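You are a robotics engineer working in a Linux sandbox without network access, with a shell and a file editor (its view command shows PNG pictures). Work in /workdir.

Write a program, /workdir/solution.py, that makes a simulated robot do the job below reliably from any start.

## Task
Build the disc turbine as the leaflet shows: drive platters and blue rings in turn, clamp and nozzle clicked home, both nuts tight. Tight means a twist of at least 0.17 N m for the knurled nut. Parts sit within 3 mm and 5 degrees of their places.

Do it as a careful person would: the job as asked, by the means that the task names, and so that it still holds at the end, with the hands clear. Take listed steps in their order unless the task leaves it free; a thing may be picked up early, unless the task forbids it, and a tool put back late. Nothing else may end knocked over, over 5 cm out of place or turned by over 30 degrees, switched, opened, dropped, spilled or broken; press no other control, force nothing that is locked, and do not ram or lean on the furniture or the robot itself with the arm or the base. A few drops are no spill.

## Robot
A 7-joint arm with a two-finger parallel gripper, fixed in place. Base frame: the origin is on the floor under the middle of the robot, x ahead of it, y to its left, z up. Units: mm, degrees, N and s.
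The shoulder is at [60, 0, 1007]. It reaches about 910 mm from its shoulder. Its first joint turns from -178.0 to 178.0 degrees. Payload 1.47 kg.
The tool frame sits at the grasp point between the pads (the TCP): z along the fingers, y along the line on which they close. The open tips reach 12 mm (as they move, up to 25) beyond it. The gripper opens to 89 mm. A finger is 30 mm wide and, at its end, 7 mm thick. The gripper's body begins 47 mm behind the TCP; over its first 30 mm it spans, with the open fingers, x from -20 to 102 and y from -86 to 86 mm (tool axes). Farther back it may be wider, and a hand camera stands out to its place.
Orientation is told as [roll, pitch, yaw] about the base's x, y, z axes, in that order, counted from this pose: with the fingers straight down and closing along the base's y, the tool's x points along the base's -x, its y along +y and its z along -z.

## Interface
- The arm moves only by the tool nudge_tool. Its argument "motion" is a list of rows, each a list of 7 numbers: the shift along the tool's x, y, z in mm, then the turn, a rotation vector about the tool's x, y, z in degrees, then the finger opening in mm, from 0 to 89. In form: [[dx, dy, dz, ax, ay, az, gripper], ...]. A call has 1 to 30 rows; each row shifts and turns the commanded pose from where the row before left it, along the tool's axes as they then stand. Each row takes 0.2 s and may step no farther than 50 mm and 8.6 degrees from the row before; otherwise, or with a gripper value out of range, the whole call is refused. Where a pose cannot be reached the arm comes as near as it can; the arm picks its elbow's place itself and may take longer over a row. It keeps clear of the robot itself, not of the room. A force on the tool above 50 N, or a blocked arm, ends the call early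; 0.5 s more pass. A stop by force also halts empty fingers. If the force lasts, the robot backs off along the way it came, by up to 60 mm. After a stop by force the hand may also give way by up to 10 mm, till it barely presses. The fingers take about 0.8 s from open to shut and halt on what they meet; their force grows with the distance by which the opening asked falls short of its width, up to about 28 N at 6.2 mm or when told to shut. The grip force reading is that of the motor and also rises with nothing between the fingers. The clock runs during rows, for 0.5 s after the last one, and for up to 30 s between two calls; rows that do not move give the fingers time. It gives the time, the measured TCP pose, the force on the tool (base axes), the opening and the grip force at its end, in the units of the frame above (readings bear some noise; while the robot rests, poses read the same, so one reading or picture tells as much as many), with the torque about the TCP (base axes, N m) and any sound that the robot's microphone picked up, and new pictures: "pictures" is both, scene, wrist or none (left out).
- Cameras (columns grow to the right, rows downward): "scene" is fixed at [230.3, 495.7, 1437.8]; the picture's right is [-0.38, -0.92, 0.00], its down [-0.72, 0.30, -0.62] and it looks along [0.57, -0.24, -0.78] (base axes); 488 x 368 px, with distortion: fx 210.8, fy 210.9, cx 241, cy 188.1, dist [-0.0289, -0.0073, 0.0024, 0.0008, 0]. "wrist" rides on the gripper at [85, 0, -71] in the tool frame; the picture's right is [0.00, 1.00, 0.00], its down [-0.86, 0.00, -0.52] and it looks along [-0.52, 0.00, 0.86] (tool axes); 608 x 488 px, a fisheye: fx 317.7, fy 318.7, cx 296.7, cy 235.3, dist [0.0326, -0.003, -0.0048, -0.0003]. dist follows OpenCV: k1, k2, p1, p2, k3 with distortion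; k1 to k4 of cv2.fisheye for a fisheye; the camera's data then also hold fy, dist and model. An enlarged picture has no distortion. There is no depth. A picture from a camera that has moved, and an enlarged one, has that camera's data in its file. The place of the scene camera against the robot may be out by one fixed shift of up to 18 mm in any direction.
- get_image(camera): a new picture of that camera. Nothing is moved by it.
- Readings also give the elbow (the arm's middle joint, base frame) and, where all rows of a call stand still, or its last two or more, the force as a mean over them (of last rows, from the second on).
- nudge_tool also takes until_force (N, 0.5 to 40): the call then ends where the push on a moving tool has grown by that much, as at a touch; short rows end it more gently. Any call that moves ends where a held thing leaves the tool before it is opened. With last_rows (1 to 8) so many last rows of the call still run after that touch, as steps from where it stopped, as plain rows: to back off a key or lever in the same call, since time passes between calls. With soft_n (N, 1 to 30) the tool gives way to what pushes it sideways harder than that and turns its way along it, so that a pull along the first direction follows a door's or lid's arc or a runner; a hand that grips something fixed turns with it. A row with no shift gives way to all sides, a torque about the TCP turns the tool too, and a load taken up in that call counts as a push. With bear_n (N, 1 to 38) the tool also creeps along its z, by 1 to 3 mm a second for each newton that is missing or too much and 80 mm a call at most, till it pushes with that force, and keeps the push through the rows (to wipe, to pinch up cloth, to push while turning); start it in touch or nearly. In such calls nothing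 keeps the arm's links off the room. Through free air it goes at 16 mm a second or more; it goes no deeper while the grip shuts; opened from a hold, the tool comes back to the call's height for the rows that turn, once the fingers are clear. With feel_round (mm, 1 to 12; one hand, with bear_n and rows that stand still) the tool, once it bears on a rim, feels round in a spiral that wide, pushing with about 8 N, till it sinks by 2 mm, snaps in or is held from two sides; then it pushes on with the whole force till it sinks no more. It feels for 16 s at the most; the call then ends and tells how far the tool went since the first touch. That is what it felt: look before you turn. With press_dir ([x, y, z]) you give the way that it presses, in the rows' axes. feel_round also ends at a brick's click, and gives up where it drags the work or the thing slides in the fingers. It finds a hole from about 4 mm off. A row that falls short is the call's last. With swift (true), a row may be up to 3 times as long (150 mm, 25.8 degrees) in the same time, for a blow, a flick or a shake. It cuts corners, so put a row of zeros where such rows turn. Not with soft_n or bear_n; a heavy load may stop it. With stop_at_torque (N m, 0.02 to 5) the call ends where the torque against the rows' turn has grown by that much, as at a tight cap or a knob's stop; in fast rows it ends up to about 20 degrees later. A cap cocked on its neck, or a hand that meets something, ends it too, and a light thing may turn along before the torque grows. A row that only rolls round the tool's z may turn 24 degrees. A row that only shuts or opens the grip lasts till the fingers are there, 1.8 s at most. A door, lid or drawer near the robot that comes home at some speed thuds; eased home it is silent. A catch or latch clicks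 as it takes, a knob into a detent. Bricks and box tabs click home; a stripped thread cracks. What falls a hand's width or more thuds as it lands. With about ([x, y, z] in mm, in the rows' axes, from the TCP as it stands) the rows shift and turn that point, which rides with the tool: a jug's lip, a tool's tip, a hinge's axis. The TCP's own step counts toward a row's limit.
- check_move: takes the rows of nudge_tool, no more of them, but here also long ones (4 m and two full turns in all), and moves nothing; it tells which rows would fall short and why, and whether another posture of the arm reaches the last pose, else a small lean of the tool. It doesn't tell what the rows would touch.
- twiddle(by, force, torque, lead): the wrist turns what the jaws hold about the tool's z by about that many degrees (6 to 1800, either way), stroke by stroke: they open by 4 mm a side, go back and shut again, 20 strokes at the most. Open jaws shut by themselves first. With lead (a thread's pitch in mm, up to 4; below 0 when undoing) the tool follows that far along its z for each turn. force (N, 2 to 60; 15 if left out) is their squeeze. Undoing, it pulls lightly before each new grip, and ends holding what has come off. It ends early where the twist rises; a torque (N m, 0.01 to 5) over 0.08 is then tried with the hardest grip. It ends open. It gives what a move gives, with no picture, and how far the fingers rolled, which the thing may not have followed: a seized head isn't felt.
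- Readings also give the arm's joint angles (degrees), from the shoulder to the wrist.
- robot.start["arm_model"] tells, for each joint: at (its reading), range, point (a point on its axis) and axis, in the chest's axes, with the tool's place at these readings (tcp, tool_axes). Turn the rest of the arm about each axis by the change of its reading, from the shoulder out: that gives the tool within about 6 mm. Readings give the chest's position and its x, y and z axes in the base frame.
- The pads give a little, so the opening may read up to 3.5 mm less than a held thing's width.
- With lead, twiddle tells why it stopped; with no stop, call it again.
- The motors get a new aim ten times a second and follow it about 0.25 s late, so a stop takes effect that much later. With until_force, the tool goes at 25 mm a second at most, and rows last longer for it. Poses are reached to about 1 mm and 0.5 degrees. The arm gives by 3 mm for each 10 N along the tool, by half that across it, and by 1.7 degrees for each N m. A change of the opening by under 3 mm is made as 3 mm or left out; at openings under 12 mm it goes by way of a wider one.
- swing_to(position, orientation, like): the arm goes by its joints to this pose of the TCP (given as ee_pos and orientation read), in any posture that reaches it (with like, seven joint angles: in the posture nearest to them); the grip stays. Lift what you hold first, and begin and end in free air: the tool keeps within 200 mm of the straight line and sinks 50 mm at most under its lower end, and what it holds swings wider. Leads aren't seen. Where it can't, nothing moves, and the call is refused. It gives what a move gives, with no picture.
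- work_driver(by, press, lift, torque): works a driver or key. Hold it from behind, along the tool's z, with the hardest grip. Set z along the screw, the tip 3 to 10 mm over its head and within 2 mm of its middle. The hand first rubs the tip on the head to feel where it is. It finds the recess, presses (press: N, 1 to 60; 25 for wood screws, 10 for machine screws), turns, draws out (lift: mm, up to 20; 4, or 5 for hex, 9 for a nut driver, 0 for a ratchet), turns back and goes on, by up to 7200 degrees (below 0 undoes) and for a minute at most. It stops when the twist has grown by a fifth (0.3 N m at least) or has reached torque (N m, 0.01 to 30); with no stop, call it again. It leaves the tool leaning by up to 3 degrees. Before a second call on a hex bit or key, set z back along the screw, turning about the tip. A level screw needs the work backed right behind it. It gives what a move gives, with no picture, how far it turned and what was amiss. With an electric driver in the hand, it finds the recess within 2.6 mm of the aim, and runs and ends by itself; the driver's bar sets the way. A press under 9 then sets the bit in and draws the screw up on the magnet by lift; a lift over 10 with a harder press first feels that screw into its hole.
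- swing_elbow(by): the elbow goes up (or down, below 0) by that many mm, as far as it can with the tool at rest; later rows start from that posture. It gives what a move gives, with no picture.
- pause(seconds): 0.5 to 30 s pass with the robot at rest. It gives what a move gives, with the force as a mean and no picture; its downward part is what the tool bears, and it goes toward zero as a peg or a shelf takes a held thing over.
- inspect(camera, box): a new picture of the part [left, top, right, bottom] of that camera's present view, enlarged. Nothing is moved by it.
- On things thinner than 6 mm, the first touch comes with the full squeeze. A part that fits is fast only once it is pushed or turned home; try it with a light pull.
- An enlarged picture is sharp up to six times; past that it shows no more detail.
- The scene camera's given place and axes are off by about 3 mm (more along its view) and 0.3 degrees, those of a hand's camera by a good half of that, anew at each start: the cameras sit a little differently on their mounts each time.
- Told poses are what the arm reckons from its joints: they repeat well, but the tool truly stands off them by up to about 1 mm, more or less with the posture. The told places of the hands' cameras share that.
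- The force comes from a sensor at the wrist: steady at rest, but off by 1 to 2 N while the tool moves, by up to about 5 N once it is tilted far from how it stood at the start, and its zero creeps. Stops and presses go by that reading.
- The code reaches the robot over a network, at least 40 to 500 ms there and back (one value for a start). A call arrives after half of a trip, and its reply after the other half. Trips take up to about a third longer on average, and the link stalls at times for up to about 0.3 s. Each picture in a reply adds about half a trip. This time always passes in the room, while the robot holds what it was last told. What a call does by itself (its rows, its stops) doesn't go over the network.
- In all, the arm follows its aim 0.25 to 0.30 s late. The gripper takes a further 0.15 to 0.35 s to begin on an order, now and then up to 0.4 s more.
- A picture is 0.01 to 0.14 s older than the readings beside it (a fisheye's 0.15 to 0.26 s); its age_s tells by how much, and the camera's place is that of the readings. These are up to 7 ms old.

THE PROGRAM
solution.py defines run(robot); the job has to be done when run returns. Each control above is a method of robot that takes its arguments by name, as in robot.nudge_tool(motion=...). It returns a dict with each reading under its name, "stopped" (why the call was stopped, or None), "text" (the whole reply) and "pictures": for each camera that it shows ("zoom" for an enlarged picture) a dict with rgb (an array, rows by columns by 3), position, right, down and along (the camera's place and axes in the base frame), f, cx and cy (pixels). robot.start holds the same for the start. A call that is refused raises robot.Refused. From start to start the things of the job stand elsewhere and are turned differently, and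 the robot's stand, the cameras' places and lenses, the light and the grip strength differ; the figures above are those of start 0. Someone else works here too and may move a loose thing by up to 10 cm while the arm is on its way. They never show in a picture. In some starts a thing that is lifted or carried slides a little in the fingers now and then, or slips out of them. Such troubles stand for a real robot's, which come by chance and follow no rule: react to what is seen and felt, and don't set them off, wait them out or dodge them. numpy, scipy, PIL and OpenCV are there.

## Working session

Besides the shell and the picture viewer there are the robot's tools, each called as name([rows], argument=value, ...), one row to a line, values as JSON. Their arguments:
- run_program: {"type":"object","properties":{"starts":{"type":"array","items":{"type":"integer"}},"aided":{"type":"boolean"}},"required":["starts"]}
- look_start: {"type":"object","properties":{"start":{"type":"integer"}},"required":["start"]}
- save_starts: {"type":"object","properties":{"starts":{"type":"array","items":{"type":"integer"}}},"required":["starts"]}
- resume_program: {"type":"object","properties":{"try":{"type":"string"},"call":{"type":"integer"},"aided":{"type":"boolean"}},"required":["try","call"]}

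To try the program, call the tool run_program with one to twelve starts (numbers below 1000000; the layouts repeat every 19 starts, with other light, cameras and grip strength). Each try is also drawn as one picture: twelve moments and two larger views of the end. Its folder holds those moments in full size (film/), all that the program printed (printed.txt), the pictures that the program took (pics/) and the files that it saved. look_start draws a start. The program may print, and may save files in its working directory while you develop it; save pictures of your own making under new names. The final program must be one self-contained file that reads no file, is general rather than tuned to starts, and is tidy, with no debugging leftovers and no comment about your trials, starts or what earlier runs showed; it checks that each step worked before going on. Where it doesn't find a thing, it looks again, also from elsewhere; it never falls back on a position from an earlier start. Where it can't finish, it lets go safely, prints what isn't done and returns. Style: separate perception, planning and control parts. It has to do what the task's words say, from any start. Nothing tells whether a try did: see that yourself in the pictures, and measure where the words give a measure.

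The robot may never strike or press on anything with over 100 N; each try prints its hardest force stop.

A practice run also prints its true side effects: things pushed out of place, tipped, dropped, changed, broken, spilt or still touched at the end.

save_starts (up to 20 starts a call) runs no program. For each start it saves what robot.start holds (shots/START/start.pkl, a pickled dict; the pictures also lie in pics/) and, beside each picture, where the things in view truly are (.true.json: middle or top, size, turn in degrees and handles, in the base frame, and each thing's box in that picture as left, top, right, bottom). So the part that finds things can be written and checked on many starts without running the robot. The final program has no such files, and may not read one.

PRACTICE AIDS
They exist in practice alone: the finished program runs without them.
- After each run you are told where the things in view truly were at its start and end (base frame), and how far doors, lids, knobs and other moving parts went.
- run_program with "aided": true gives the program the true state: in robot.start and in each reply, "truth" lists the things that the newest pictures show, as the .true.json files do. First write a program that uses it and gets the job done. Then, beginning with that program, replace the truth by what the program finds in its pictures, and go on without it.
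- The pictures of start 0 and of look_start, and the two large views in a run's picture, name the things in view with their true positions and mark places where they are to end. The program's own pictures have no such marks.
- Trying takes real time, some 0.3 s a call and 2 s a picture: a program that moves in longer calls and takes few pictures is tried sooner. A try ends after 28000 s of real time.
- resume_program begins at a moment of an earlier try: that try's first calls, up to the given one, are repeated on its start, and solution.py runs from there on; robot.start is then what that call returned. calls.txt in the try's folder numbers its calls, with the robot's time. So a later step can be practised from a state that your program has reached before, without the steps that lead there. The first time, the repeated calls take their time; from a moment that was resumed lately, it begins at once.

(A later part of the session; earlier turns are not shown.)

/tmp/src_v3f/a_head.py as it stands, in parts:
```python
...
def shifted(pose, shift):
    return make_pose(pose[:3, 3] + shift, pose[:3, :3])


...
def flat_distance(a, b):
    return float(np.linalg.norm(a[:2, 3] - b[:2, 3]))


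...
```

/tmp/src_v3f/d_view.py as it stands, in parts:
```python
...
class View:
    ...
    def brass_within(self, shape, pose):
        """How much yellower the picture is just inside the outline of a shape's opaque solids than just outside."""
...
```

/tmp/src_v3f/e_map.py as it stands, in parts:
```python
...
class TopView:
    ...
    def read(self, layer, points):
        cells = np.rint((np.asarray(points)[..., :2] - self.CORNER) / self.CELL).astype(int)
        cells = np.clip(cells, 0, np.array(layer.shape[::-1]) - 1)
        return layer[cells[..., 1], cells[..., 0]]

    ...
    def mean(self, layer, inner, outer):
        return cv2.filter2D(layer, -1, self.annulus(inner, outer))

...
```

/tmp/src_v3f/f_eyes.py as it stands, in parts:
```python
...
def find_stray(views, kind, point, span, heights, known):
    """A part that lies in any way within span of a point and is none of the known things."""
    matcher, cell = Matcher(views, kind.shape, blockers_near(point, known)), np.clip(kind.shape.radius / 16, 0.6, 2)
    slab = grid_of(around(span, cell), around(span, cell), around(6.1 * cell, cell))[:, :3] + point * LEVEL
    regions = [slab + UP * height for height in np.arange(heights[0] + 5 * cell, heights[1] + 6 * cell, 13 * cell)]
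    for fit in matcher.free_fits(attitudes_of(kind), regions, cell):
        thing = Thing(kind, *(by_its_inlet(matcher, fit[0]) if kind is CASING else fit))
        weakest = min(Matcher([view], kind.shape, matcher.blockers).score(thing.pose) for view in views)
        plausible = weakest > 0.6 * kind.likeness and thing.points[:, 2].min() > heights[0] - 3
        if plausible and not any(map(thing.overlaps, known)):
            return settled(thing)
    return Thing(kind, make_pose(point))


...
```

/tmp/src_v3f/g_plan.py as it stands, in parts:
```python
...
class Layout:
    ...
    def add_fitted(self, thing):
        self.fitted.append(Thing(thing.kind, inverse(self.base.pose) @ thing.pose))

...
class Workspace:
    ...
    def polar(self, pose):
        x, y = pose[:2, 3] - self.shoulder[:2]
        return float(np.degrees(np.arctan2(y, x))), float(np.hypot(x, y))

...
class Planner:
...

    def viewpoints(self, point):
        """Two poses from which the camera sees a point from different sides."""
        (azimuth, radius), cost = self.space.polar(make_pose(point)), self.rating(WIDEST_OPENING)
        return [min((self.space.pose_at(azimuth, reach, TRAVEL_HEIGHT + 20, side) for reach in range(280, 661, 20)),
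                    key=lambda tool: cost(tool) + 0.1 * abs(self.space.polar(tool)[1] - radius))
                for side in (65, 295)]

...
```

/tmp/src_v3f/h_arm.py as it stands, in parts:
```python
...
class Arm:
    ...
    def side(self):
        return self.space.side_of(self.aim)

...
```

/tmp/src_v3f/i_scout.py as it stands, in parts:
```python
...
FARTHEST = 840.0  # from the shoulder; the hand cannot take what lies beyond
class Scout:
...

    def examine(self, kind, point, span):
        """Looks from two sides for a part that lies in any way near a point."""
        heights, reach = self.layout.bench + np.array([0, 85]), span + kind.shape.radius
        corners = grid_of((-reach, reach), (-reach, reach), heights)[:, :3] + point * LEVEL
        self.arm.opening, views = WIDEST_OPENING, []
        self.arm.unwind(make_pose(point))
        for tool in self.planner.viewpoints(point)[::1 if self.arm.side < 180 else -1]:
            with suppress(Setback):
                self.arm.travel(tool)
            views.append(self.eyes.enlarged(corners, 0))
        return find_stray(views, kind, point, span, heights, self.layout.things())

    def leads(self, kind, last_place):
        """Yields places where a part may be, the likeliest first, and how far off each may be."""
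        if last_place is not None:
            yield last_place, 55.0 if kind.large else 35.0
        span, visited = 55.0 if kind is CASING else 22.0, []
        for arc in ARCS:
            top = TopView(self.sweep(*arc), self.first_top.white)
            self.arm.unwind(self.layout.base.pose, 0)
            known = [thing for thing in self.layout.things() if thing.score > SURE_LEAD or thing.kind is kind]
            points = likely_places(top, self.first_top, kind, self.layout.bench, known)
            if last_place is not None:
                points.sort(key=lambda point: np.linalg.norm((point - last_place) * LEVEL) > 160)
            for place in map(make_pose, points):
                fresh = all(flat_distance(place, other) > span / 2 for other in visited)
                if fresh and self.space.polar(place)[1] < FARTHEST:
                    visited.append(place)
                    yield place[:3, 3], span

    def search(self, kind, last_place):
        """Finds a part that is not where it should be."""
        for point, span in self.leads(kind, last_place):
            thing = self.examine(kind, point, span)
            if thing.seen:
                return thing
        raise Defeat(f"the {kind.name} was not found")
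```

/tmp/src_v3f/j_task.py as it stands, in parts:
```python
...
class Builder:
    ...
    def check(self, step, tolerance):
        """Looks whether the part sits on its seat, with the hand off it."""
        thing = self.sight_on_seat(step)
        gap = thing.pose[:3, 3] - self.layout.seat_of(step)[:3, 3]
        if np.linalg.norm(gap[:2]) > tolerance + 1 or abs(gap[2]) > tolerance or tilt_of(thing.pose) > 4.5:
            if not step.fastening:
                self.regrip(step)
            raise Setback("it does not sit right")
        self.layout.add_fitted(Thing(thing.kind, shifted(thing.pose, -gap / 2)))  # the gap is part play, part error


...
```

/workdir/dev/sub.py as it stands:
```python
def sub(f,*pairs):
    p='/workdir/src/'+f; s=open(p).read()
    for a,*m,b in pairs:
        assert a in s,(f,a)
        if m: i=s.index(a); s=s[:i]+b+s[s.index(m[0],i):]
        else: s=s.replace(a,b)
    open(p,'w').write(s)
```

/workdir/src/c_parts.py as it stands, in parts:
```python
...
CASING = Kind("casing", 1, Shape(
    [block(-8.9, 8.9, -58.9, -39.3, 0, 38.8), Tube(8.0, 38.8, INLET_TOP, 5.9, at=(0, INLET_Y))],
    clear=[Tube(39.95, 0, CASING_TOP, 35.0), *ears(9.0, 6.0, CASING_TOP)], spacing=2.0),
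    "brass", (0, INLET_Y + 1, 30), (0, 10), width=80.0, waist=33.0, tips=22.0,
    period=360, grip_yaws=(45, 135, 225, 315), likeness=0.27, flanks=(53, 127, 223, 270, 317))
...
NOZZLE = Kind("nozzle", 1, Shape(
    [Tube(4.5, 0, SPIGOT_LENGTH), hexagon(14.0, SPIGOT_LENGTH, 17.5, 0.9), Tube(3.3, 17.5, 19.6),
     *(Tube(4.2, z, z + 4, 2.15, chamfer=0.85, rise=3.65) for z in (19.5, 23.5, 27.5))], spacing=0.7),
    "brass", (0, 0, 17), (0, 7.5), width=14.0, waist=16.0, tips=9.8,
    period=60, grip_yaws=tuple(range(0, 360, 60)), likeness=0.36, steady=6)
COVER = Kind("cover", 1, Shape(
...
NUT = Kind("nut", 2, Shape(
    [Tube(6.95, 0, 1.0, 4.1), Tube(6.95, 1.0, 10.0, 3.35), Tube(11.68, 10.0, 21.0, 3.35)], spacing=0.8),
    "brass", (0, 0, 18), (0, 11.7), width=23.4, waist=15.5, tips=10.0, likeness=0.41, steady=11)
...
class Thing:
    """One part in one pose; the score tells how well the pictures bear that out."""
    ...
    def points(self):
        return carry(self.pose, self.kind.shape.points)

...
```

```bash
cd /workdir && for d in runs/026_* runs/021_* runs/018_*; do echo $d $(awk '/^== /{name=$2 $3; printf " | %s", name} /^   lower/{if (name ~ /hub|platter|ring/) {gsub(/[\[\]]/,""); if ($4>8 && $4<40 && seenheld) printf " X"}} /fit base/{seenheld=1} /^   error/{seenheld=0; if (name ~ /hub|platter|ring/) {gsub(/[\[\]]/,""); printf " (%.1f,%.1f)", $2,$3}} /^== clamp/{exit}' $d/printed.txt); done
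```

```text
runs/026_start304 | hub X (0.1,0.5) | platter1 (-0.7,-0.7) | ring1 (0.2,-0.1) | platter2 (0.3,-0.5) | ring2 (0.2,0.1) | platter3 (0.8,-0.5) | ring3 (0.5,-0.4) | platter4 (1.0,-0.4) | ring4 (0.3,-0.3) | platter5 (-0.1,-0.2) | clamp
runs/026_start305 | hub X (0.6,0.2) | platter1 (0.2,-0.2) | ring1 (0.4,0.2) | platter2 X (0.5,-0.2) | ring2 (0.4,0.5) | platter3 (0.3,0.6) | ring3 (0.0,0.1) | platter4 (0.7,0.2) | ring4 (0.6,0.3) | platter5 (0.7,0.6) | clamp
runs/026_start306 | hub X (0.0,0.6) | platter1 (-0.6,0.6) | ring1 (-0.3,0.1) | platter2 (-0.4,-0.2) | ring2 (0.7,-0.2) | platter3 (-1.0,-0.4) | ring3 (-0.1,-0.7) | platter4 X (0.5,-0.7) | ring4 (0.7,-0.0) | platter5 (0.3,-0.2) | clamp
runs/026_start307 | hub X (0.1,0.3) | platter1 (-0.9,0.5) | ring1 (-0.3,0.3) | platter2 (-0.3,0.4) | ring2 (0.2,-0.2) | platter3 (-0.1,0.5) | ring3 (0.3,-0.2) | platter4 (0.0,0.5) | ring4 (0.4,-0.2) | platter5 (-0.2,0.6) | clamp
runs/026_start308 | hub X (0.3,0.1) | platter1 (-0.7,-0.0) | ring1 (0.4,0.2) | platter2 (0.7,-0.7) | ring2 (-0.2,0.1) | platter3 X (0.4,0.2) | ring3 (-0.7,-0.6) | platter4 (-0.0,-1.2) | ring4 (0.3,-0.4) | platter5 (-0.1,-0.4) | clamp
runs/026_start309 | hub X (0.1,0.1) | platter1 (0.8,-0.5) | ring1 (0.8,-0.8) | platter2 (0.6,-0.5) | ring2 (0.6,-0.1) | platter3 (0.2,0.0) | ring3 (0.2,-0.2) | platter4 (-0.4,-0.8) | ring4 (-0.3,-0.9) | platter5 (0.2,-0.0) | clamp
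runs/026_start310 | hub X (0.1,0.3) | platter1 (0.1,0.1) | ring1 (0.4,-0.4) | platter2 (0.5,0.3) | ring2 (-0.3,-0.0) | platter3 (-0.5,0.5) | ring3 (-0.5,0.3) | platter4 X (0.5,0.1) | ring4 (0.0,-0.0) | platter5 (0.5,0.4) | clamp
runs/026_start311 | hub X (0.5,0.1) | platter1 X (0.6,0.6) | ring1 X X (0.1,-0.0) | platter2 X (0.5,0.3) | ring2 (0.1,0.2) | platter3 X X X X X X (0.5,0.0) | ring3 (0.5,-0.7) | platter4 X (0.3,-0.2) | ring4 (-0.2,0.1) | platter5 (0.0,-0.8) | clamp
runs/021_start203 | hub X (0.1,-0.1) | platter1 (0.6,-0.2) | ring1 (0.1,-0.6) | platter2 (-0.8,-0.3) | ring2 (-1.1,0.3) | platter3 (0.3,0.7) | ring3 (0.3,0.5) | platter4 (0.4,0.2) | ring4 (0.2,0.7) | platter5 (0.1,-0.3) | clamp
runs/021_start205 | hub X (0.0,0.2) | platter1 (0.7,0.6) | ring1 (-0.1,0.5) | platter2 (0.2,0.8) | ring2 (0.4,0.5) | platter3 (0.9,-0.5) | ring3 (0.7,0.3) | platter4 (0.4,-0.3) | ring4 (0.1,-0.5) | platter5 (-0.1,0.6) | clamp
runs/021_start206 | hub X (-0.5,-0.1) | platter1 (-0.3,0.2) | ring1 (0.1,-0.7) | platter2 (-0.4,-0.4) | ring2 (-0.3,0.0) | platter3 (-0.1,0.2) | ring3 (-0.5,0.7) | platter4 (-0.4,0.4) | ring4 (-0.1,-0.7) | platter5 (-0.2,-0.2) | clamp
runs/021_start207 | hub X (0.1,0.0) | platter1 (0.4,0.4) | ring1 (0.3,-0.5) | platter2 (0.1,-0.1) | ring2 (-0.9,-0.9) | platter3 (-0.7,0.1) | ring3 (0.5,-0.1) | platter4 (0.6,-0.8) | ring4 (0.8,-0.5) | platter5 (0.0,-0.5) | clamp
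runs/021_start208 | hub X (0.1,-0.1) | platter1 (-0.2,-0.7) | ring1 (0.2,-0.1) | platter2 (-0.4,-0.1) | ring2 (0.2,-0.3) | platter3 (-0.2,-0.7) | ring3 (-0.2,0.7) | platter4 (-0.2,0.3) | ring4 (-0.1,-0.3) | platter5 (0.3,-0.3) | clamp
runs/021_start217 | hub X (0.2,-0.3) | platter1 (0.0,-0.6) | ring1 (0.4,0.4) | platter2 (-0.1,-0.4) | ring2 (0.6,0.2) | platter3 (0.2,0.1) | ring3 (0.7,0.0) | platter4 (-0.1,0.1) | ring4 (0.2,-0.7) | platter5 (-0.1,-0.1) | clamp
runs/018_start191 | hub X (-0.3,0.6) | platter1 (0.6,0.1) | ring1 (0.4,-0.2) | platter2 (0.5,-0.1) | ring2 (-0.4,0.3) | platter3 (0.5,0.3) | ring3 (0.2,-0.5) | platter4 (0.7,-0.1) | ring4 (0.4,0.1) | platter5 (0.8,-0.3) | clamp
runs/018_start198 | hub X (0.2,-0.0) | platter1 (-0.4,-0.2) | ring1 (0.4,-0.5) | platter2 (0.2,-0.2) | ring2 (-0.1,0.2) | platter3 (-0.2,-0.1) | ring3 (0.0,0.2) | platter4 (0.2,0.5) | ring4 (-0.1,0.2) | platter5 (0.5,0.3) | clamp
runs/018_start200 | hub X (0.2,0.1) | platter1 (0.5,-0.2) | ring1 (-0.2,-0.3) | platter2 (0.2,-0.7) | ring2 (0.3,-0.4) | platter3 (0.2,-0.3) | ring3 (0.7,-0.5) | platter4 (0.5,-0.4) | ring4 (0.1,-0.7) | platter5 (0.2,-0.5) | clamp
runs/018_start201 | hub X X X X X (0.2,0.0) | platter1 (0.2,0.3) | ring1 (0.2,-0.4) | platter2 (0.5,0.1) | ring2 (0.8,-0.3) | platter3 (0.6,0.7) | ring3 (-0.6,0.7) | platter4 (-0.7,-0.2) | ring4 (0.1,0.6) | platter5 (-0.6,-0.3) | clamp
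runs/018_start202 | hub X (0.5,0.4) | platter1 (0.3,-0.3) | ring1 (0.3,-0.9) | platter2 (0.2,0.2) | ring2 (-0.2,0.3) | platter3 (-0.0,-0.6) | ring3 (0.3,-0.3) | platter4 (-0.6,-0.5) | ring4 (-0.3,-0.8) | platter5 (-0.1,-0.4) | clamp
runs/018_start204 | hub X (0.2,0.3) | platter1 X X (0.7,-0.0) | ring1 (0.6,-0.1) | platter2 (0.6,-0.9) | ring2 (-0.2,-1.0) | platter3 X (0.7,0.1) | ring3 (-0.3,-0.9) | platter4 (0.6,0.1) | ring4 (0.5,-0.1) | platter5 (0.4,-0.7) | clamp
```

```bash
cd /workdir && grep "mount" runs/026_*/printed.txt | cut -c1-150; W=150 dev/log.sh 026_start311 "platter 3" "== ring 3"; cat src/h_arm.py
```

```text
runs/026_start304/printed.txt:     mount [ 0.38 -1.45  0.17] [-0.12 -0.09 -0.06] base [422.82 276.88 740.  ] 137.38 0.69
runs/026_start304/printed.txt:     mount [ 0.38 -1.74  0.65] [-0.12 -0.09 -0.06] base [422.82 276.88 739.44] 137.38 0.69
runs/026_start305/printed.txt:     mount [1.03 1.17 1.29] [-0.13  0.   -0.  ] base [585.68 366.31 740.  ] 48.52 0.62
runs/026_start305/printed.txt:     mount [1.03 0.94 1.68] [-0.13  0.   -0.01] base [585.69 366.32 739.54] 48.52 0.62
runs/026_start305/printed.txt:#304 r7 nudge_tool {'motion': 12, 'stop_at_torque': 0.07} t=683.6 p=[551.8, 326.4, 841.6] o=[0.7, 1.0, -51.0] F=[0.8, -2
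runs/026_start305/printed.txt:#306 r37 nudge_tool {'motion': 30, 'stop_at_torque': 0.28} t=692.2 p=[549.3, 328.7, 841.6] o=[0.9, 0.7, -44.6] F=[-0.5, 
runs/026_start305/printed.txt:#347 r7 nudge_tool {'motion': 12, 'stop_at_torque': 0.09} t=818.0 p=[618.5, 405.9, 841.6] o=[0.6, 0.1, -35.2] F=[1.2, 0.
runs/026_start305/printed.txt:#349 r53 nudge_tool {'motion': 30, 'stop_at_torque': 0.28} t=829.0 p=[619.9, 405.0, 842.2] o=[0.3, 0.1, -58.9] F=[0.1, 1
runs/026_start306/printed.txt:     mount [ 0.84  1.42 -1.45] [-0.06  0.1   0.06] base [465.94 284.49 740.  ] 127.39 0.7
runs/026_start306/printed.txt:     mount [ 0.84  1.34 -1.31] [-0.06  0.1   0.06] base [465.94 284.49 739.84] 127.39 0.7
runs/026_start306/printed.txt:#289 r34 nudge_tool {'motion': 12, 'stop_at_torque': 0.07} t=782.4 p=[497.4, 242.9, 842.4] o=[1.0, -0.8, 70.8] F=[-1.5, 
runs/026_start306/printed.txt:#291 r46 nudge_tool {'motion': 30, 'stop_at_torque': 0.28} t=795.6 p=[498.6, 242.0, 842.0] o=[0.2, 1.1, -42.0] F=[0.0, 1
runs/026_start306/printed.txt:#332 r7 nudge_tool {'motion': 12, 'stop_at_torque': 0.07} t=926.6 p=[435.7, 324.9, 839.9] o=[-0.2, -1.3, -22.4] F=[-1.2,
runs/026_start306/printed.txt:#334 r43 nudge_tool {'motion': 30, 'stop_at_torque': 0.3} t=937.5 p=[434.4, 325.7, 840.3] o=[-0.2, -1.0, -16.4] F=[0.1, 
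runs/026_start307/printed.txt:     mount [-0.63 -1.06 -1.27] [-0.17 -0.11 -0.06] base [499.   368.37 740.  ] 134.81 0.61
runs/026_start307/printed.txt:     mount [-0.63 -1.04 -1.3 ] [-0.18 -0.11 -0.06] base [499.   368.37 740.04] 134.81 0.61
runs/026_start307/printed.txt:#305 r28 nudge_tool {'motion': 12, 'stop_at_torque': 0.07} t=681.6 p=[538.7, 327.6, 842.3] o=[-0.7, 1.1, 132.4] F=[1.7, 
runs/026_start307/printed.txt:#309 r9 nudge_tool {'motion': 12, 'stop_at_torque': 0.09} t=700.4 p=[534.4, 332.9, 842.3] o=[0.5, -0.7, -56.5] F=[0.1, -
runs/026_start307/printed.txt:#311 r58 nudge_tool {'motion': 30, 'stop_at_torque': 0.3} t=712.6 p=[534.5, 332.4, 842.1] o=[0.5, -0.9, -55.5] F=[0.2, 0
runs/026_start307/printed.txt:#343 r6 nudge_tool {'motion': 12, 'stop_at_torque': 0.07} t=815.7 p=[463.5, 404.1, 842.3] o=[-0.1, -1.3, -15.8] F=[-0.2,
runs/026_start307/printed.txt:#345 r59 nudge_tool {'motion': 29, 'stop_at_torque': 0.28} t=829.4 p=[461.8, 405.2, 841.4] o=[0.3, -1.4, -39.6] F=[-0.7,
runs/026_start308/printed.txt:     mount [1.18 0.57 0.44] [-0.1  -0.01 -0.  ] base [523.88 336.46 740.  ] 124.97 0.72
runs/026_start308/printed.txt:     mount [1.18 0.18 1.09] [-0.1  -0.02 -0.  ] base [523.88 336.46 739.24] 124.97 0.72
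runs/026_start308/printed.txt:#332 r30 nudge_tool {'motion': 12, 'stop_at_torque': 0.08} t=779.4 p=[553.5, 292.6, 840.6] o=[0.9, -1.1, 64.9] F=[-1.0, 
runs/026_start308/printed.txt:#336 r6 nudge_tool {'motion': 12, 'stop_at_torque': 0.08} t=798.1 p=[555.1, 291.6, 840.9] o=[0.5, 0.6, -44.9] F=[0.1, 0.
runs/026_start308/printed.txt:#338 r22 nudge_tool {'motion': 30, 'stop_at_torque': 0.28} t=804.0 p=[554.7, 292.0, 840.9] o=[0.6, 1.0, -41.4] F=[-0.4, 
runs/026_start308/printed.txt:#382 r5 nudge_tool {'motion': 12, 'stop_at_torque': 0.09} t=921.0 p=[496.5, 378.1, 839.6] o=[-0.3, 0.1, -15.5] F=[0.0, 2
runs/026_start308/printed.txt:#384 r41 nudge_tool {'motion': 30, 'stop_at_torque': 0.28} t=931.4 p=[493.5, 378.9, 839.5] o=[-0.2, -0.3, -36.6] F=[-0.9
runs/026_start309/printed.txt:     mount [-0.57 -1.41  0.26] [-0.26 -0.13 -0.08] base [466.96 249.24 740.  ] 134.73 0.69
runs/026_start309/printed.txt:     mount [-0.57 -1.65  0.65] [-0.26 -0.13 -0.08] base [466.96 249.24 739.54] 134.73 0.69
runs/026_start309/printed.txt:#300 r22 nudge_tool {'motion': 12, 'stop_at_torque': 0.07} t=730.0 p=[503.5, 212.4, 839.6] o=[-0.3, 0.9, 120.0] F=[-0.6,
runs/026_start309/printed.txt:#302 r59 nudge_tool {'motion': 30, 'stop_at_torque': 0.28} t=744.0 p=[503.8, 212.1, 840.2] o=[0.4, -0.3, -57.6] F=[-0.5,
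runs/026_start309/printed.txt:#337 r8 nudge_tool {'motion': 12, 'stop_at_torque': 0.08} t=857.7 p=[430.3, 286.2, 841.3] o=[-0.3, 0.1, -28.8] F=[-0.7, 
runs/026_start309/printed.txt:#339 r57 nudge_tool {'motion': 30, 'stop_at_torque': 0.28} t=870.9 p=[431.4, 285.4, 841.4] o=[-0.4, 0.1, -51.0] F=[-0.6,
runs/026_start310/printed.txt:     mount [-2.23 -1.31  0.25] [-0.13  0.16  0.11] base [408.12 394.7  740.  ] 130.02 0.72
runs/026_start310/printed.txt:     mount [-2.23 -1.03 -0.21] [-0.13  0.16  0.11] base [408.12 394.7  740.54] 130.02 0.72
runs/026_start310/printed.txt:#283 r32 nudge_tool {'motion': 12, 'stop_at_torque': 0.07} t=756.4 p=[441.3, 354.8, 842.5] o=[-0.2, 0.5, 105.7] F=[-0.7,
runs/026_start310/printed.txt:#287 r9 nudge_tool {'motion': 12, 'stop_at_torque': 0.07} t=776.8 p=[441.7, 354.9, 842.0] o=[-0.4, -0.5, -12.5] F=[-0.9,
runs/026_start310/printed.txt:#289 r25 nudge_tool {'motion': 29, 'stop_at_torque': 0.29} t=784.0 p=[442.0, 354.8, 842.5] o=[-0.2, -0.4, -10.0] F=[-0.1
runs/026_start310/printed.txt:#327 r24 nudge_tool {'motion': 12, 'stop_at_torque': 0.07} t=908.1 p=[374.8, 434.8, 842.4] o=[-0.2, 0.1, 125.1] F=[0.4, 
runs/026_start310/printed.txt:#329 r59 nudge_tool {'motion': 30, 'stop_at_torque': 0.28} t=923.4 p=[373.6, 435.4, 842.6] o=[-0.1, 0.0, -24.5] F=[0.1, 
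runs/026_start311/printed.txt:     mount [-1.03 -1.51  1.61] [-0.08 -0.    0.  ] base [464.69 347.3  740.  ] 153.85 0.66
runs/026_start311/printed.txt:     mount [-1.02 -1.8   2.09] [-0.08 -0.    0.  ] base [464.69 347.3  739.44] 153.85 0.66
runs/026_start311/printed.txt:#310 r8 nudge_tool {'motion': 12, 'stop_at_torque': 0.07} t=764.2 p=[511.6, 323.6, 839.6] o=[-0.3, 1.3, -43.0] F=[-1.7, 
runs/026_start311/printed.txt:#312 r58 nudge_tool {'motion': 30, 'stop_at_torque': 0.28} t=777.0 p=[511.9, 322.7, 839.9] o=[-0.5, 1.0, -64.0] F=[-1.8,
runs/026_start311/printed.txt:#344 r15 nudge_tool {'motion': 12, 'stop_at_torque': 0.07} t=883.2 p=[418.3, 371.7, 840.0] o=[0.3, 0.1, -114.7] F=[-0.1,
runs/026_start311/printed.txt:#346 r51 nudge_tool {'motion': 30, 'stop_at_torque': 0.28} t=897.8 p=[417.8, 370.0, 840.2] o=[0.0, 0.1, -47.2] F=[-0.5, 
== platter 3
 grasps 48 cost 2.3 lean 0 side 30 0.2s
#112 {14} p=[220.5,456.5,880.7] o=[0.0,0.0,-169.3] F=[0.0,-0.3,0.4] T=[0.05,0.0,0.0] w=76.8 
 fit platter score 0.77 at [220.3 457.05 760.2 ] yaw -0.0 tilt 0.0 change [-0.2 0.05 -0.24 0. -0. 0. ]
#114 {21,uf: 6.0} p=[220.7,456.9,798.1] o=[0.0,0.0,-169.3] F=[-0.1,-0.3,0.1] T=[0.06,-0.02,0.0] w=76.8 
 lower [ 0.4 -0.1 22.1]
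 fit platter score 0.74 at [220.26 456.93 760.29] yaw -0.0 tilt 0.0 change [-0.04 -0.12 0.1 0. -0. 0. ]
#116 {8,uf: 6.0} p=[219.9,456.5,777.4] o=[0.0,0.0,-169.3] F=[0.2,-0.1,0.3] T=[0.03,0.02,-0.01] w=76.8 
 lower [-0.4 -0.4 1.3]
#117 {1} p=[219.9,456.4,777.6] o=[0.0,0.0,-169.3] F=[0.2,-0.2,0.5] T=[0.04,0.02,-0.01] w=64.3 
#118 {10} p=[220.4,456.2,881.6] o=[0.0,0.0,-169.3] F=[0.1,-0.1,-0.1] T=[0.03,0.02,0.0] w=64.3 
#119 {14} p=[464.8,348.0,880.5] o=[0.1,0.2,124.7] F=[-0.2,0.0,0.1] T=[0.01,-0.03,0.0] w=64.3 
 fit platter score 0.72 at [464.96 348.52 863.27] yaw -65.9 tilt 0.4 change [-0.84 -0.46 -0.08 -0.3 -0.38 -0.08]
 fit base score 0.72 at [464.85 347.5 739.12] yaw 153.9 tilt 0.0 change [-0.24 0.14 -0.32 0. -0.01 -0.01]
 fit base score 0.72 at [464.85 347.5 739.12] yaw 153.9 tilt 0.0 change [-0.24 0.14 -0.32 0. -0.01 -0.01]
#122 {30,uf: 6.0} p=[465.2,347.3,804.7] o=[-0.4,0.0,124.7] F=[-0.2,-0.3,0.0] T=[0.06,0.0,0.0] w=64.3 stopped in row 25: FORCE
 lower [ 0.4 0.3 13.8]
#123 {4} p=[465.5,347.2,811.1] o=[-0.4,0.0,124.7] F=[0.1,-0.1,0.1] T=[0.03,0.0,0.0] w=64.3 
 fit platter score 0.67 at [465.51 347.42 793.51] yaw -65.9 tilt 0.4 change [ 0.22 0.45 0.36 -0.08 -0.03 -0.06]
#125 {22,uf: 6.0} p=[465.2,347.6,804.8] o=[-0.5,0.5,124.2] F=[0.1,-0.4,0.0] T=[0.03,0.06,-0.01] w=64.3 stopped in row 11: FORCE
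 lower [ 0.2 0.2 13.5]
#126 {4} p=[465.3,347.7,810.7] o=[-0.6,0.5,124.2] F=[0.1,0.0,-0.1] T=[0.01,0.01,-0.01] w=64.3 
 fit platter score 0.65 at [465.53 347.67 793.39] yaw -66.3 tilt 0.2 change [ 0.18 0.01 -0.28 -0.07 0.01 -0.07]
#128 {24,uf: 6.0} p=[465.4,347.5,805.0] o=[-0.5,0.5,124.2] F=[-0.4,-0.3,0.5] T=[0.0,0.03,0.0] w=64.3 stopped in row 12: FORCE
 lower [ 0. -0.1 14. ]
#129 {4} p=[465.9,347.5,811.0] o=[-0.6,0.5,124.2] F=[-0.2,0.0,-0.2] T=[0.02,-0.04,0.0] w=64.3 
 fit platter score 0.66 at [466.16 347.51 794.14] yaw -66.3 tilt 0.4 change [-0.02 -0.05 -0.45 -0.02 0.25 -0.01]
#131 {24,uf: 6.0} p=[465.3,347.9,804.8] o=[-0.4,0.0,124.2] F=[-0.8,-0.6,0.3] T=[0.07,0.01,0.0] w=64.3 stopped in row 11: FORCE
 lower [ 0.9 0. 14.2]
#132 {4} p=[465.3,347.6,810.4] o=[-0.4,0.0,124.2] F=[0.1,-0.1,0.0] T=[0.03,0.01,0.0] w=64.3 
 fit platter score 0.70 at [465.34 347.55 793.58] yaw -67.8 tilt 4.6 change [-0.01 0.15 -0.04 -0.56 4.74 1.42]
#134 {24,uf: 6.0} p=[465.7,346.0,804.8] o=[-1.1,-4.8,126.1] F=[-0.5,-0.6,0.7] T=[0.05,0.01,0.0] w=64.3 stopped in row 11: FORCE
 lower [-0. 0.4 14.3]
#135 {4} p=[466.1,345.5,810.6] o=[-1.1,-4.8,126.1] F=[0.3,-0.2,-0.1] T=[0.04,0.03,0.01] w=64.3 
 fit platter score 0.70 at [465.54 346.72 793.49] yaw -65.9 tilt 0.3 change [ 0.06 -0.05 0.34 -0.01 -0.12 0.03]
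#137 {24,uf: 6.0} p=[466.3,346.8,805.8] o=[-1.2,-4.3,126.1] F=[-0.4,-0.6,0.4] T=[0.04,0.0,0.0] w=64.3 stopped in row 11: FORCE
 lower [ 0.2 -0.3 15. ]
#138 {4} p=[466.5,347.1,811.6] o=[-1.2,-4.3,126.1] F=[0.0,-0.1,0.3] T=[0.03,-0.01,-0.01] w=64.3 
 fit platter score 0.69 at [466.33 348.08 794.73] yaw -66.0 tilt 0.1 change [ 0.26 -0.15 -0.27 -0.03 -0.06 0.07]
#140 {23,uf: 6.0} p=[465.8,346.0,790.8] o=[-1.2,-4.3,126.1] F=[-0.2,-0.5,0.9] T=[0.05,0.01,-0.01] w=64.3 stopped in row 22: FORCE
 lower [ 1.6 -0.4 0.2]
#141 {1} p=[465.8,345.9,790.8] o=[-1.2,-4.4,126.2] F=[-2.1,0.3,0.7] T=[0.05,0.02,-0.01] w=64.3 
#142 {1} p=[467.2,346.0,790.8] o=[-1.2,-4.4,126.2] F=[-0.3,-0.1,0.4] T=[0.02,-0.06,-0.01] w=77.3 
#143 {8} p=[467.0,346.0,879.4] o=[-1.2,-4.4,126.2] F=[0.0,-0.1,0.3] T=[0.03,0.0,-0.01] w=77.3 
 fit platter score 0.85 at [465.58 347.55 773.56] yaw 153.9 tilt 0.2 change [ 0.5 0.01 -7.16 0.14 -0.13 0. ]
 error [ 0.5 0.02 -0.16] 0.2
== ring 3
# ======================================================================================
# Control
# ======================================================================================

class Setback(Exception):
    """Something did not go as planned, and may be tried again."""


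class Defeat(Exception):
    """The job cannot be finished."""


class Arm:
    """Moves the hand and keeps its latest readings. Its aim is the pose that was last commanded."""

    def __init__(self, robot, space):
        self.robot, self.space, self.reply = robot, space, robot.start
        self.aim, self.opening, self.sounds = self.pose, WIDEST_OPENING, ""

    @property
    def pose(self):
        axes = Rotation.from_euler("xyz", self.reply["orientation"], degrees=True).as_matrix() @ FINGERS_DOWN
        return make_pose(self.reply["ee_pos"], axes)

    @property
    def side(self):
        return self.space.side_of(self.aim)

    @property
    def width(self):
        return float(np.clip(self.reply["width"], 0, WIDEST_OPENING))

    @property
    def force(self):
        return np.array(self.reply.get("mean force", self.reply["wrist_force"]), float)

    @property
    def twist(self):
        """The torque that resists a clockwise turn of the upright hand."""
        return float(self.reply["ft_torque"][2])

    @property
    def joints(self):
        return self.reply["joint angles"]

    @property
    def clicked(self):
        """Whether a catch was heard to take, and not to let go again."""
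        return self.sounds.rfind("snap") > self.sounds.rfind("pop")

    def holds(self, kind):
        return abs(self.width - kind.width) < 4 and "left the tool" not in str(self.reply["stopped"])

    def call(self, control, **arguments):
        try:
            self.reply = control(**arguments)
        except self.robot.Refused as refusal:
            raise Setback(refusal) from None
        self.sounds += f" {self.reply.get('heard', '')}"

    def follow(self, poses, openings=None, **options):
        """Runs through the poses; gives the reason for stopping early, or an empty text."""
        openings = openings or [self.opening] * len(poses)
        for first in range(0, len(poses), 30):
            way = [self.aim, *poses[first:first + 30]]
            steps = [inverse(a) @ b for a, b in zip(way, way[1:])]
            rows = [[*step[:3, 3], *turn_vector(step[:3, :3]), opening]
                    for step, opening in zip(steps, openings[first:])]
            self.call(self.robot.nudge_tool, motion=np.round(rows, 5).tolist(), **options)
            self.aim, self.opening = way[-1], rows[-1][-1]
            reason = self.reply["stopped"] or next((key for key in self.reply if key.startswith("out of reach")), "")
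            if reason:
                self.aim = nearest_on(way, self.pose) if "row's line" in reason else self.pose
                return reason
        return ""

    def run(self, poses, rest=2):
        """Runs through free air, and stands still for some rows so that pictures are sharp."""
        reason = self.follow(poses + poses[-1:] * rest)
        if reason:
            raise Setback(reason)
        self.aim = between(self.aim, self.pose, 0.2)

    def rise(self, rest=0):
        self.run(straight(self.aim, over(self.aim), 25, gentle=True), rest)

    def travel(self, goal, stride=45):
        self.run(self.space.route(self.aim, goal, stride))

    def probe(self, *legs, force=6.0):
        """Feels its way along straight legs, each given as its end and its stride; tells whether it touched."""
        poses = [self.aim]
        for goal, stride in legs:
            poses += straight(poses[-1], goal, stride)
        reason = self.follow(poses[1:], until_force=force)
        if reason and "force" not in reason:
            raise Setback(reason)
        return bool(reason)

    def lower(self, goal, *legs, force=6.0):
        """Comes straight down towards a pose, by legs that end at heights over it; gives the height reached."""
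        above = raised(goal, self.aim[2, 3] - goal[2, 3])
        legs = [(raised(goal, height), stride) for height, stride in legs if goal[2, 3] + height < above[2, 3]]
        self.probe((above, 4.9), *legs, force=force)
        return self.pose[2, 3] - goal[2, 3]

    def ease_off(self):
        """Takes the load off whatever the hand presses on."""
        if np.linalg.norm(self.aim[:3, 3] - self.pose[:3, 3]) > 1.5:
            self.follow(straight(self.aim, self.pose, 4.0))

    def wipe(self, shift):
        """Moves sideways while bearing down lightly."""
        self.follow(straight(self.aim, shifted(self.aim, shift), 3.0), bear_n=4.0, until_force=12.0)
        self.aim = self.pose

    def grip(self, opening):
        self.follow([self.aim], [float(opening)])

    def swing_to(self, goal):
        """Goes to an upright pose in free air, with the elbow up."""
        orientation = Rotation.from_matrix(goal[:3, :3] @ FINGERS_DOWN).as_euler("xyz", degrees=True)
        like = [self.space.polar(goal)[0], 0, 0, 110, 0, 70, self.space.side_of(goal) - 180]
        self.call(self.robot.swing_to, position=goal[:3, 3].tolist(), orientation=orientation.tolist(), like=like)
        self.aim = self.pose

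    def unwind(self, towards, limit=60.0):
        """Brings the elbow back up, facing a place, if the arm has twisted by more than the limit."""
        if max(abs(self.joints[2]), abs(self.joints[4]) - 1.5 * lean_of(self.aim)) >= limit or self.joints[5] < 0:
            azimuth, _ = self.space.polar(towards)
            home = self.space.pose_at(azimuth, 490, TRAVEL_HEIGHT + 100, np.clip(self.side, 90, 270))
            self.follow(self.space.route(self.aim, home, 40))
            self.swing_to(home)
```

```bash
cd /workdir && python3 - <<'EOF'
exec(open('/workdir/dev/sub.py').read())
sub('c_parts.py',('likeness=0.36, steady=6','likeness=0.33, steady=6'))
sub('f_eyes.py',('''        plausible = weakest > 0.6 * kind.likeness and thing.points[:, 2].min() > heights[0] - 3
''','''        plausible = weakest > 0.6 * kind.likeness and thing.points[:, 2].min() > heights[0] - 3
        if kind in (NUT, NOZZLE):
            plausible &= np.mean([view.brass_within(kind.shape, thing.pose) for view in views]) > 0.05
'''))
sub('j_task.py',('''        self.layout.add_fitted(Thing(thing.kind, shifted(thing.pose, -gap / 2)))  # the gap is part play, part error
''','''        if step.kind is CASING:  # being clear, it is measured less well: its gap is part play, part error
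            thing.pose = shifted(thing.pose, -gap / 2)
        self.layout.add_fitted(thing)
'''))
EOF
python3 dev/tcases.py nozzle - 0/2 > /tmp/n0 & python3 dev/tcases.py nozzle - 1/2 > /tmp/n1; wait; cat /tmp/n0 /tmp/n1; cat dev/e10.py
```

```text
Still running in the background as job /tmp/bash_jobs.1000/01b807b31618 (pid 19598).
```

```bash
cat /tmp/bash_jobs.1000/01b807b31618/stdout
```

```text
ok  014_start51 2 nozzle 0.55 [1.87, 1.39] [459. 152. 748.] 91 (458, 153, 747, 90) 30s
ok  015_start45 2 nozzle 0.44 [1.64, 1.0] [476. 263. 747.] 90 (476, 262, 747, 90) 28s
ok  017_start43 2 nozzle 0.51 [1.54, 1.57] [538. 295. 747.] 90 (538, 295, 747, 90) 27s
ok  017_start45 3 nozzle 0.50 [1.56, 1.44] [480. 268. 747.] 90 (480, 267, 747, 90) 28s
ok  017_start47 2 nozzle 0.45 [1.27, 1.44] [323. 325. 762.] 90 (323, 325, 763, 90) 27s
ok  020_start55 6 nozzle 0.54 [1.52, 1.73] [615. 271. 746.] 90 (614, 271, 747, 90) 26s
ok  020_start55 8 nozzle 0.48 [1.63, 1.3] [626. 305. 746.] 90 (625, 306, 747, 90) 39s
ok  020_start55 10 nozzle 0.51 [1.21, 1.82] [628. -12. 747.] 90 (628, -12, 747, 90) 41s
ok  020_start56 10 nozzle 0.44 [1.4, 1.27] [433. 274. 747.] 90 (433, 274, 747, 90) 41s
ok  020_start56 14 nozzle 0.47 [1.35, 1.52] [382. 221. 748.] 90 (382, 221, 747, 90) 28s
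ok  023_start56 4 nozzle 0.49 [1.48, 1.47] [469. 298. 747.] 90 (469, 298, 747, 90) 41s
ok  023_start56 7 nozzle 0.52 [1.42, 1.72] [462. 222. 747.] 90 (462, 222, 747, 90) 39s
ok  023_start56 10 nozzle 0.50 [1.47, 1.59] [462. 225. 747.] 90 (462, 224, 747, 90) 37s
ok  024_start54 2 nozzle 0.46 [1.42, 1.39] [558. 377. 747.] 90 (559, 377, 747, 90) 38s
ok  024_start55 4 nozzle 0.49 [1.42, 1.52] [627. 210. 746.] 90 (627, 210, 747, 90) 39s
ok  024_start55 6 nozzle 0.49 [1.45, 1.51] [643.  42. 747.] 90 (643, 43, 747, 90) 41s
ok  024_start55 8 nozzle 0.45 [1.39, 1.36] [645.  40. 747.] 90 (645, 41, 747, 90) 40s
ok  024_start56 2 nozzle 0.46 [1.58, 1.21] [447. 324. 747.] 90 (447, 324, 747, 90) 40s
ok  024_start56 5 nozzle 0.51 [1.47, 1.64] [469. 205. 747.] 90 (469, 204, 747, 90) 38s
ok  024_start56 9 nozzle 0.47 [1.41, 1.46] [468. 210. 747.] 90 (468, 209, 747, 90) 37s
BAD 024_start56 11 nozzle 0.00 [0.33, 0.27] [348. 335. 845.] 0 (357, 301, 747, 90) 38s
ok  024_start56 14 nozzle 0.42 [1.74, 0.82] [517. 182. 755.] 0 (517, 181, 756, 0) 36s
21 of 22
ok  015_start45 0 nozzle 0.44 [1.34, 1.3] [476. 263. 747.] 90 (476, 262, 747, 90) 42s
ok  017_start43 1 nozzle 0.43 [1.08, 1.49] [538. 295. 746.] 90 (538, 295, 747, 90) 38s
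ok  017_start45 2 nozzle 0.37 [1.0, 1.24] [480. 268. 747.] 90 (480, 267, 747, 90) 40s
BAD 017_start47 1 nozzle 0.29 [0.98, 0.77] [322. 325. 762.] 90 (323, 325, 763, 90) 38s
ok  017_start49 2 nozzle 0.51 [1.56, 1.54] [527. 327. 747.] 90 (526, 326, 747, 90) 26s
ok  020_start55 7 nozzle 0.48 [1.31, 1.56] [615. 271. 746.] 90 (614, 271, 747, 90) 38s
ok  020_start55 9 nozzle 0.51 [1.32, 1.77] [622.  -3. 746.] 90 (621, -3, 747, 90) 40s
ok  020_start56 9 nozzle 0.43 [1.24, 1.35] [429. 280. 747.] 90 (429, 280, 747, 90) 39s
ok  020_start56 11 nozzle 0.45 [1.39, 1.33] [431. 278. 746.] 90 (431, 277, 747, 90) 43s
ok  020_start56 15 nozzle 0.40 [1.44, 0.93] [563. 121. 747.] 90 (563, 121, 747, 90) 39s
ok  023_start56 5 nozzle 0.50 [1.34, 1.7] [486. 206. 747.] 90 (485, 205, 747, 90) 38s
ok  023_start56 9 nozzle 0.49 [1.4, 1.58] [471. 221. 747.] 90 (471, 221, 747, 90) 39s
ok  024_start53 7 nozzle 0.51 [1.7, 1.42] [548. 286. 749.] 69 (549, 287, 749, 71) 28s
ok  024_start55 3 nozzle 0.54 [1.59, 1.68] [627. 210. 747.] 90 (627, 210, 747, 90) 27s
ok  024_start55 5 nozzle 0.46 [1.31, 1.5] [636. 210. 747.] 90 (636, 211, 747, 90) 40s
ok  024_start55 7 nozzle 0.50 [1.52, 1.53] [646.  40. 747.] 90 (646, 41, 747, 90) 40s
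ok  024_start55 9 nozzle 0.64 [1.82, 2.01] [637.  12. 756.] 0 (636, 13, 756, 0) 40s
ok  024_start56 4 nozzle 0.49 [1.28, 1.67] [470. 202. 747.] 90 (469, 202, 747, 90) 38s
ok  024_start56 7 nozzle 0.48 [1.41, 1.49] [469. 207. 747.] 90 (468, 207, 747, 90) 38s
ok  024_start56 10 nozzle 0.48 [1.54, 1.39] [468. 210. 747.] 90 (468, 210, 747, 90) 38s
ok  024_start56 13 nozzle 0.51 [1.31, 1.77] [357. 301. 748.] 90 (357, 301, 747, 90) 25s
20 of 21


_full = run
def run(robot):
    global ARCS, ATTEMPTS
    import os
    s = int(os.environ.get('S9') or os.getcwd().split('start')[-1]); rng = np.random.default_rng(s)
    ARCS, ATTEMPTS = ARCS[:1], 3
    b = Builder(robot)
    b.scout.survey()
    st = {q.name: q for q in b.steps}
    b.steps = [st['casing']]; b.complete(st['casing'])
    if s % 2: ENTRY_SHIFTS[0] = 1.2 * heading(rng.uniform(0, 360))
    print('shift:', ENTRY_SHIFTS[0])
    b.steps = [st['nozzle']]; b.complete(st['nozzle'])
```

```bash
cd /workdir && python3 - <<'EOF'
exec(open('/workdir/dev/sub.py').read())
sub('g_plan.py',('''    def viewpoints(self, point):
        """Two poses from which the camera sees a point from different sides."""''','''    def viewpoints(self, point, far_side=False):
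        """Two poses from which the camera sees a point from left and right, on its near or its far side."""'''),
('for side in (65, 295)]','for side in ((115, 245) if far_side else (65, 295))]'))
sub('i_scout.py',('def examine(self, kind, point, span):','def examine(self, kind, point, span, far_side):'),
('self.planner.viewpoints(point)[::','self.planner.viewpoints(point, far_side)[::'),
('''        """Yields places where a part may be, the likeliest first, and how far off each may be."""''',
'''        """Yields likely places for a part, how far off each may be, and whether it was looked at before."""'''),
('yield last_place, 55.0 if kind.large else 35.0','yield last_place, 55.0 if kind.large else 35.0, False'),
('''                fresh = all(flat_distance(place, other) > span / 2 for other in visited)
                if fresh and self.space.polar(place)[1] < FARTHEST:
                    visited.append(place)
                    yield place[:3, 3], span
''','''                visits = sum(flat_distance(place, other) < span / 2 for other in visited)
                if visits < 2 and self.space.polar(place)[1] < FARTHEST:
                    visited.append(place)
                    yield place[:3, 3], span, visits > 0
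'''),
('''        for point, span in self.leads(kind, last_place):
            thing = self.examine(kind, point, span)
''','''        for lead in self.leads(kind, last_place):
            thing = self.examine(kind, *lead)
'''))
EOF
awk 'length>120' src/*; dev/mk.sh dev && time python3 dev/smoke.py 016_start47 1 0.03 2>&1 | grep -v "^#\|^  " | tail -30
```

```text
2144 solution.py
== hub
== platter 1
== ring 1
== platter 2
== ring 2
ring 2: blocked
== platter 3
platter 3: blocked
== ring 3
== platter 4
== ring 4
== platter 5
== clamp
== casing
casing: blocked
== nozzle
== cover
cover: blocked
== nut 1
nut 1: blocked
Giving up: the nut was not found. Not done: nut 1, nut 2.
real	1m5.812s
user	1m7.044s
sys	0m1.213s
```

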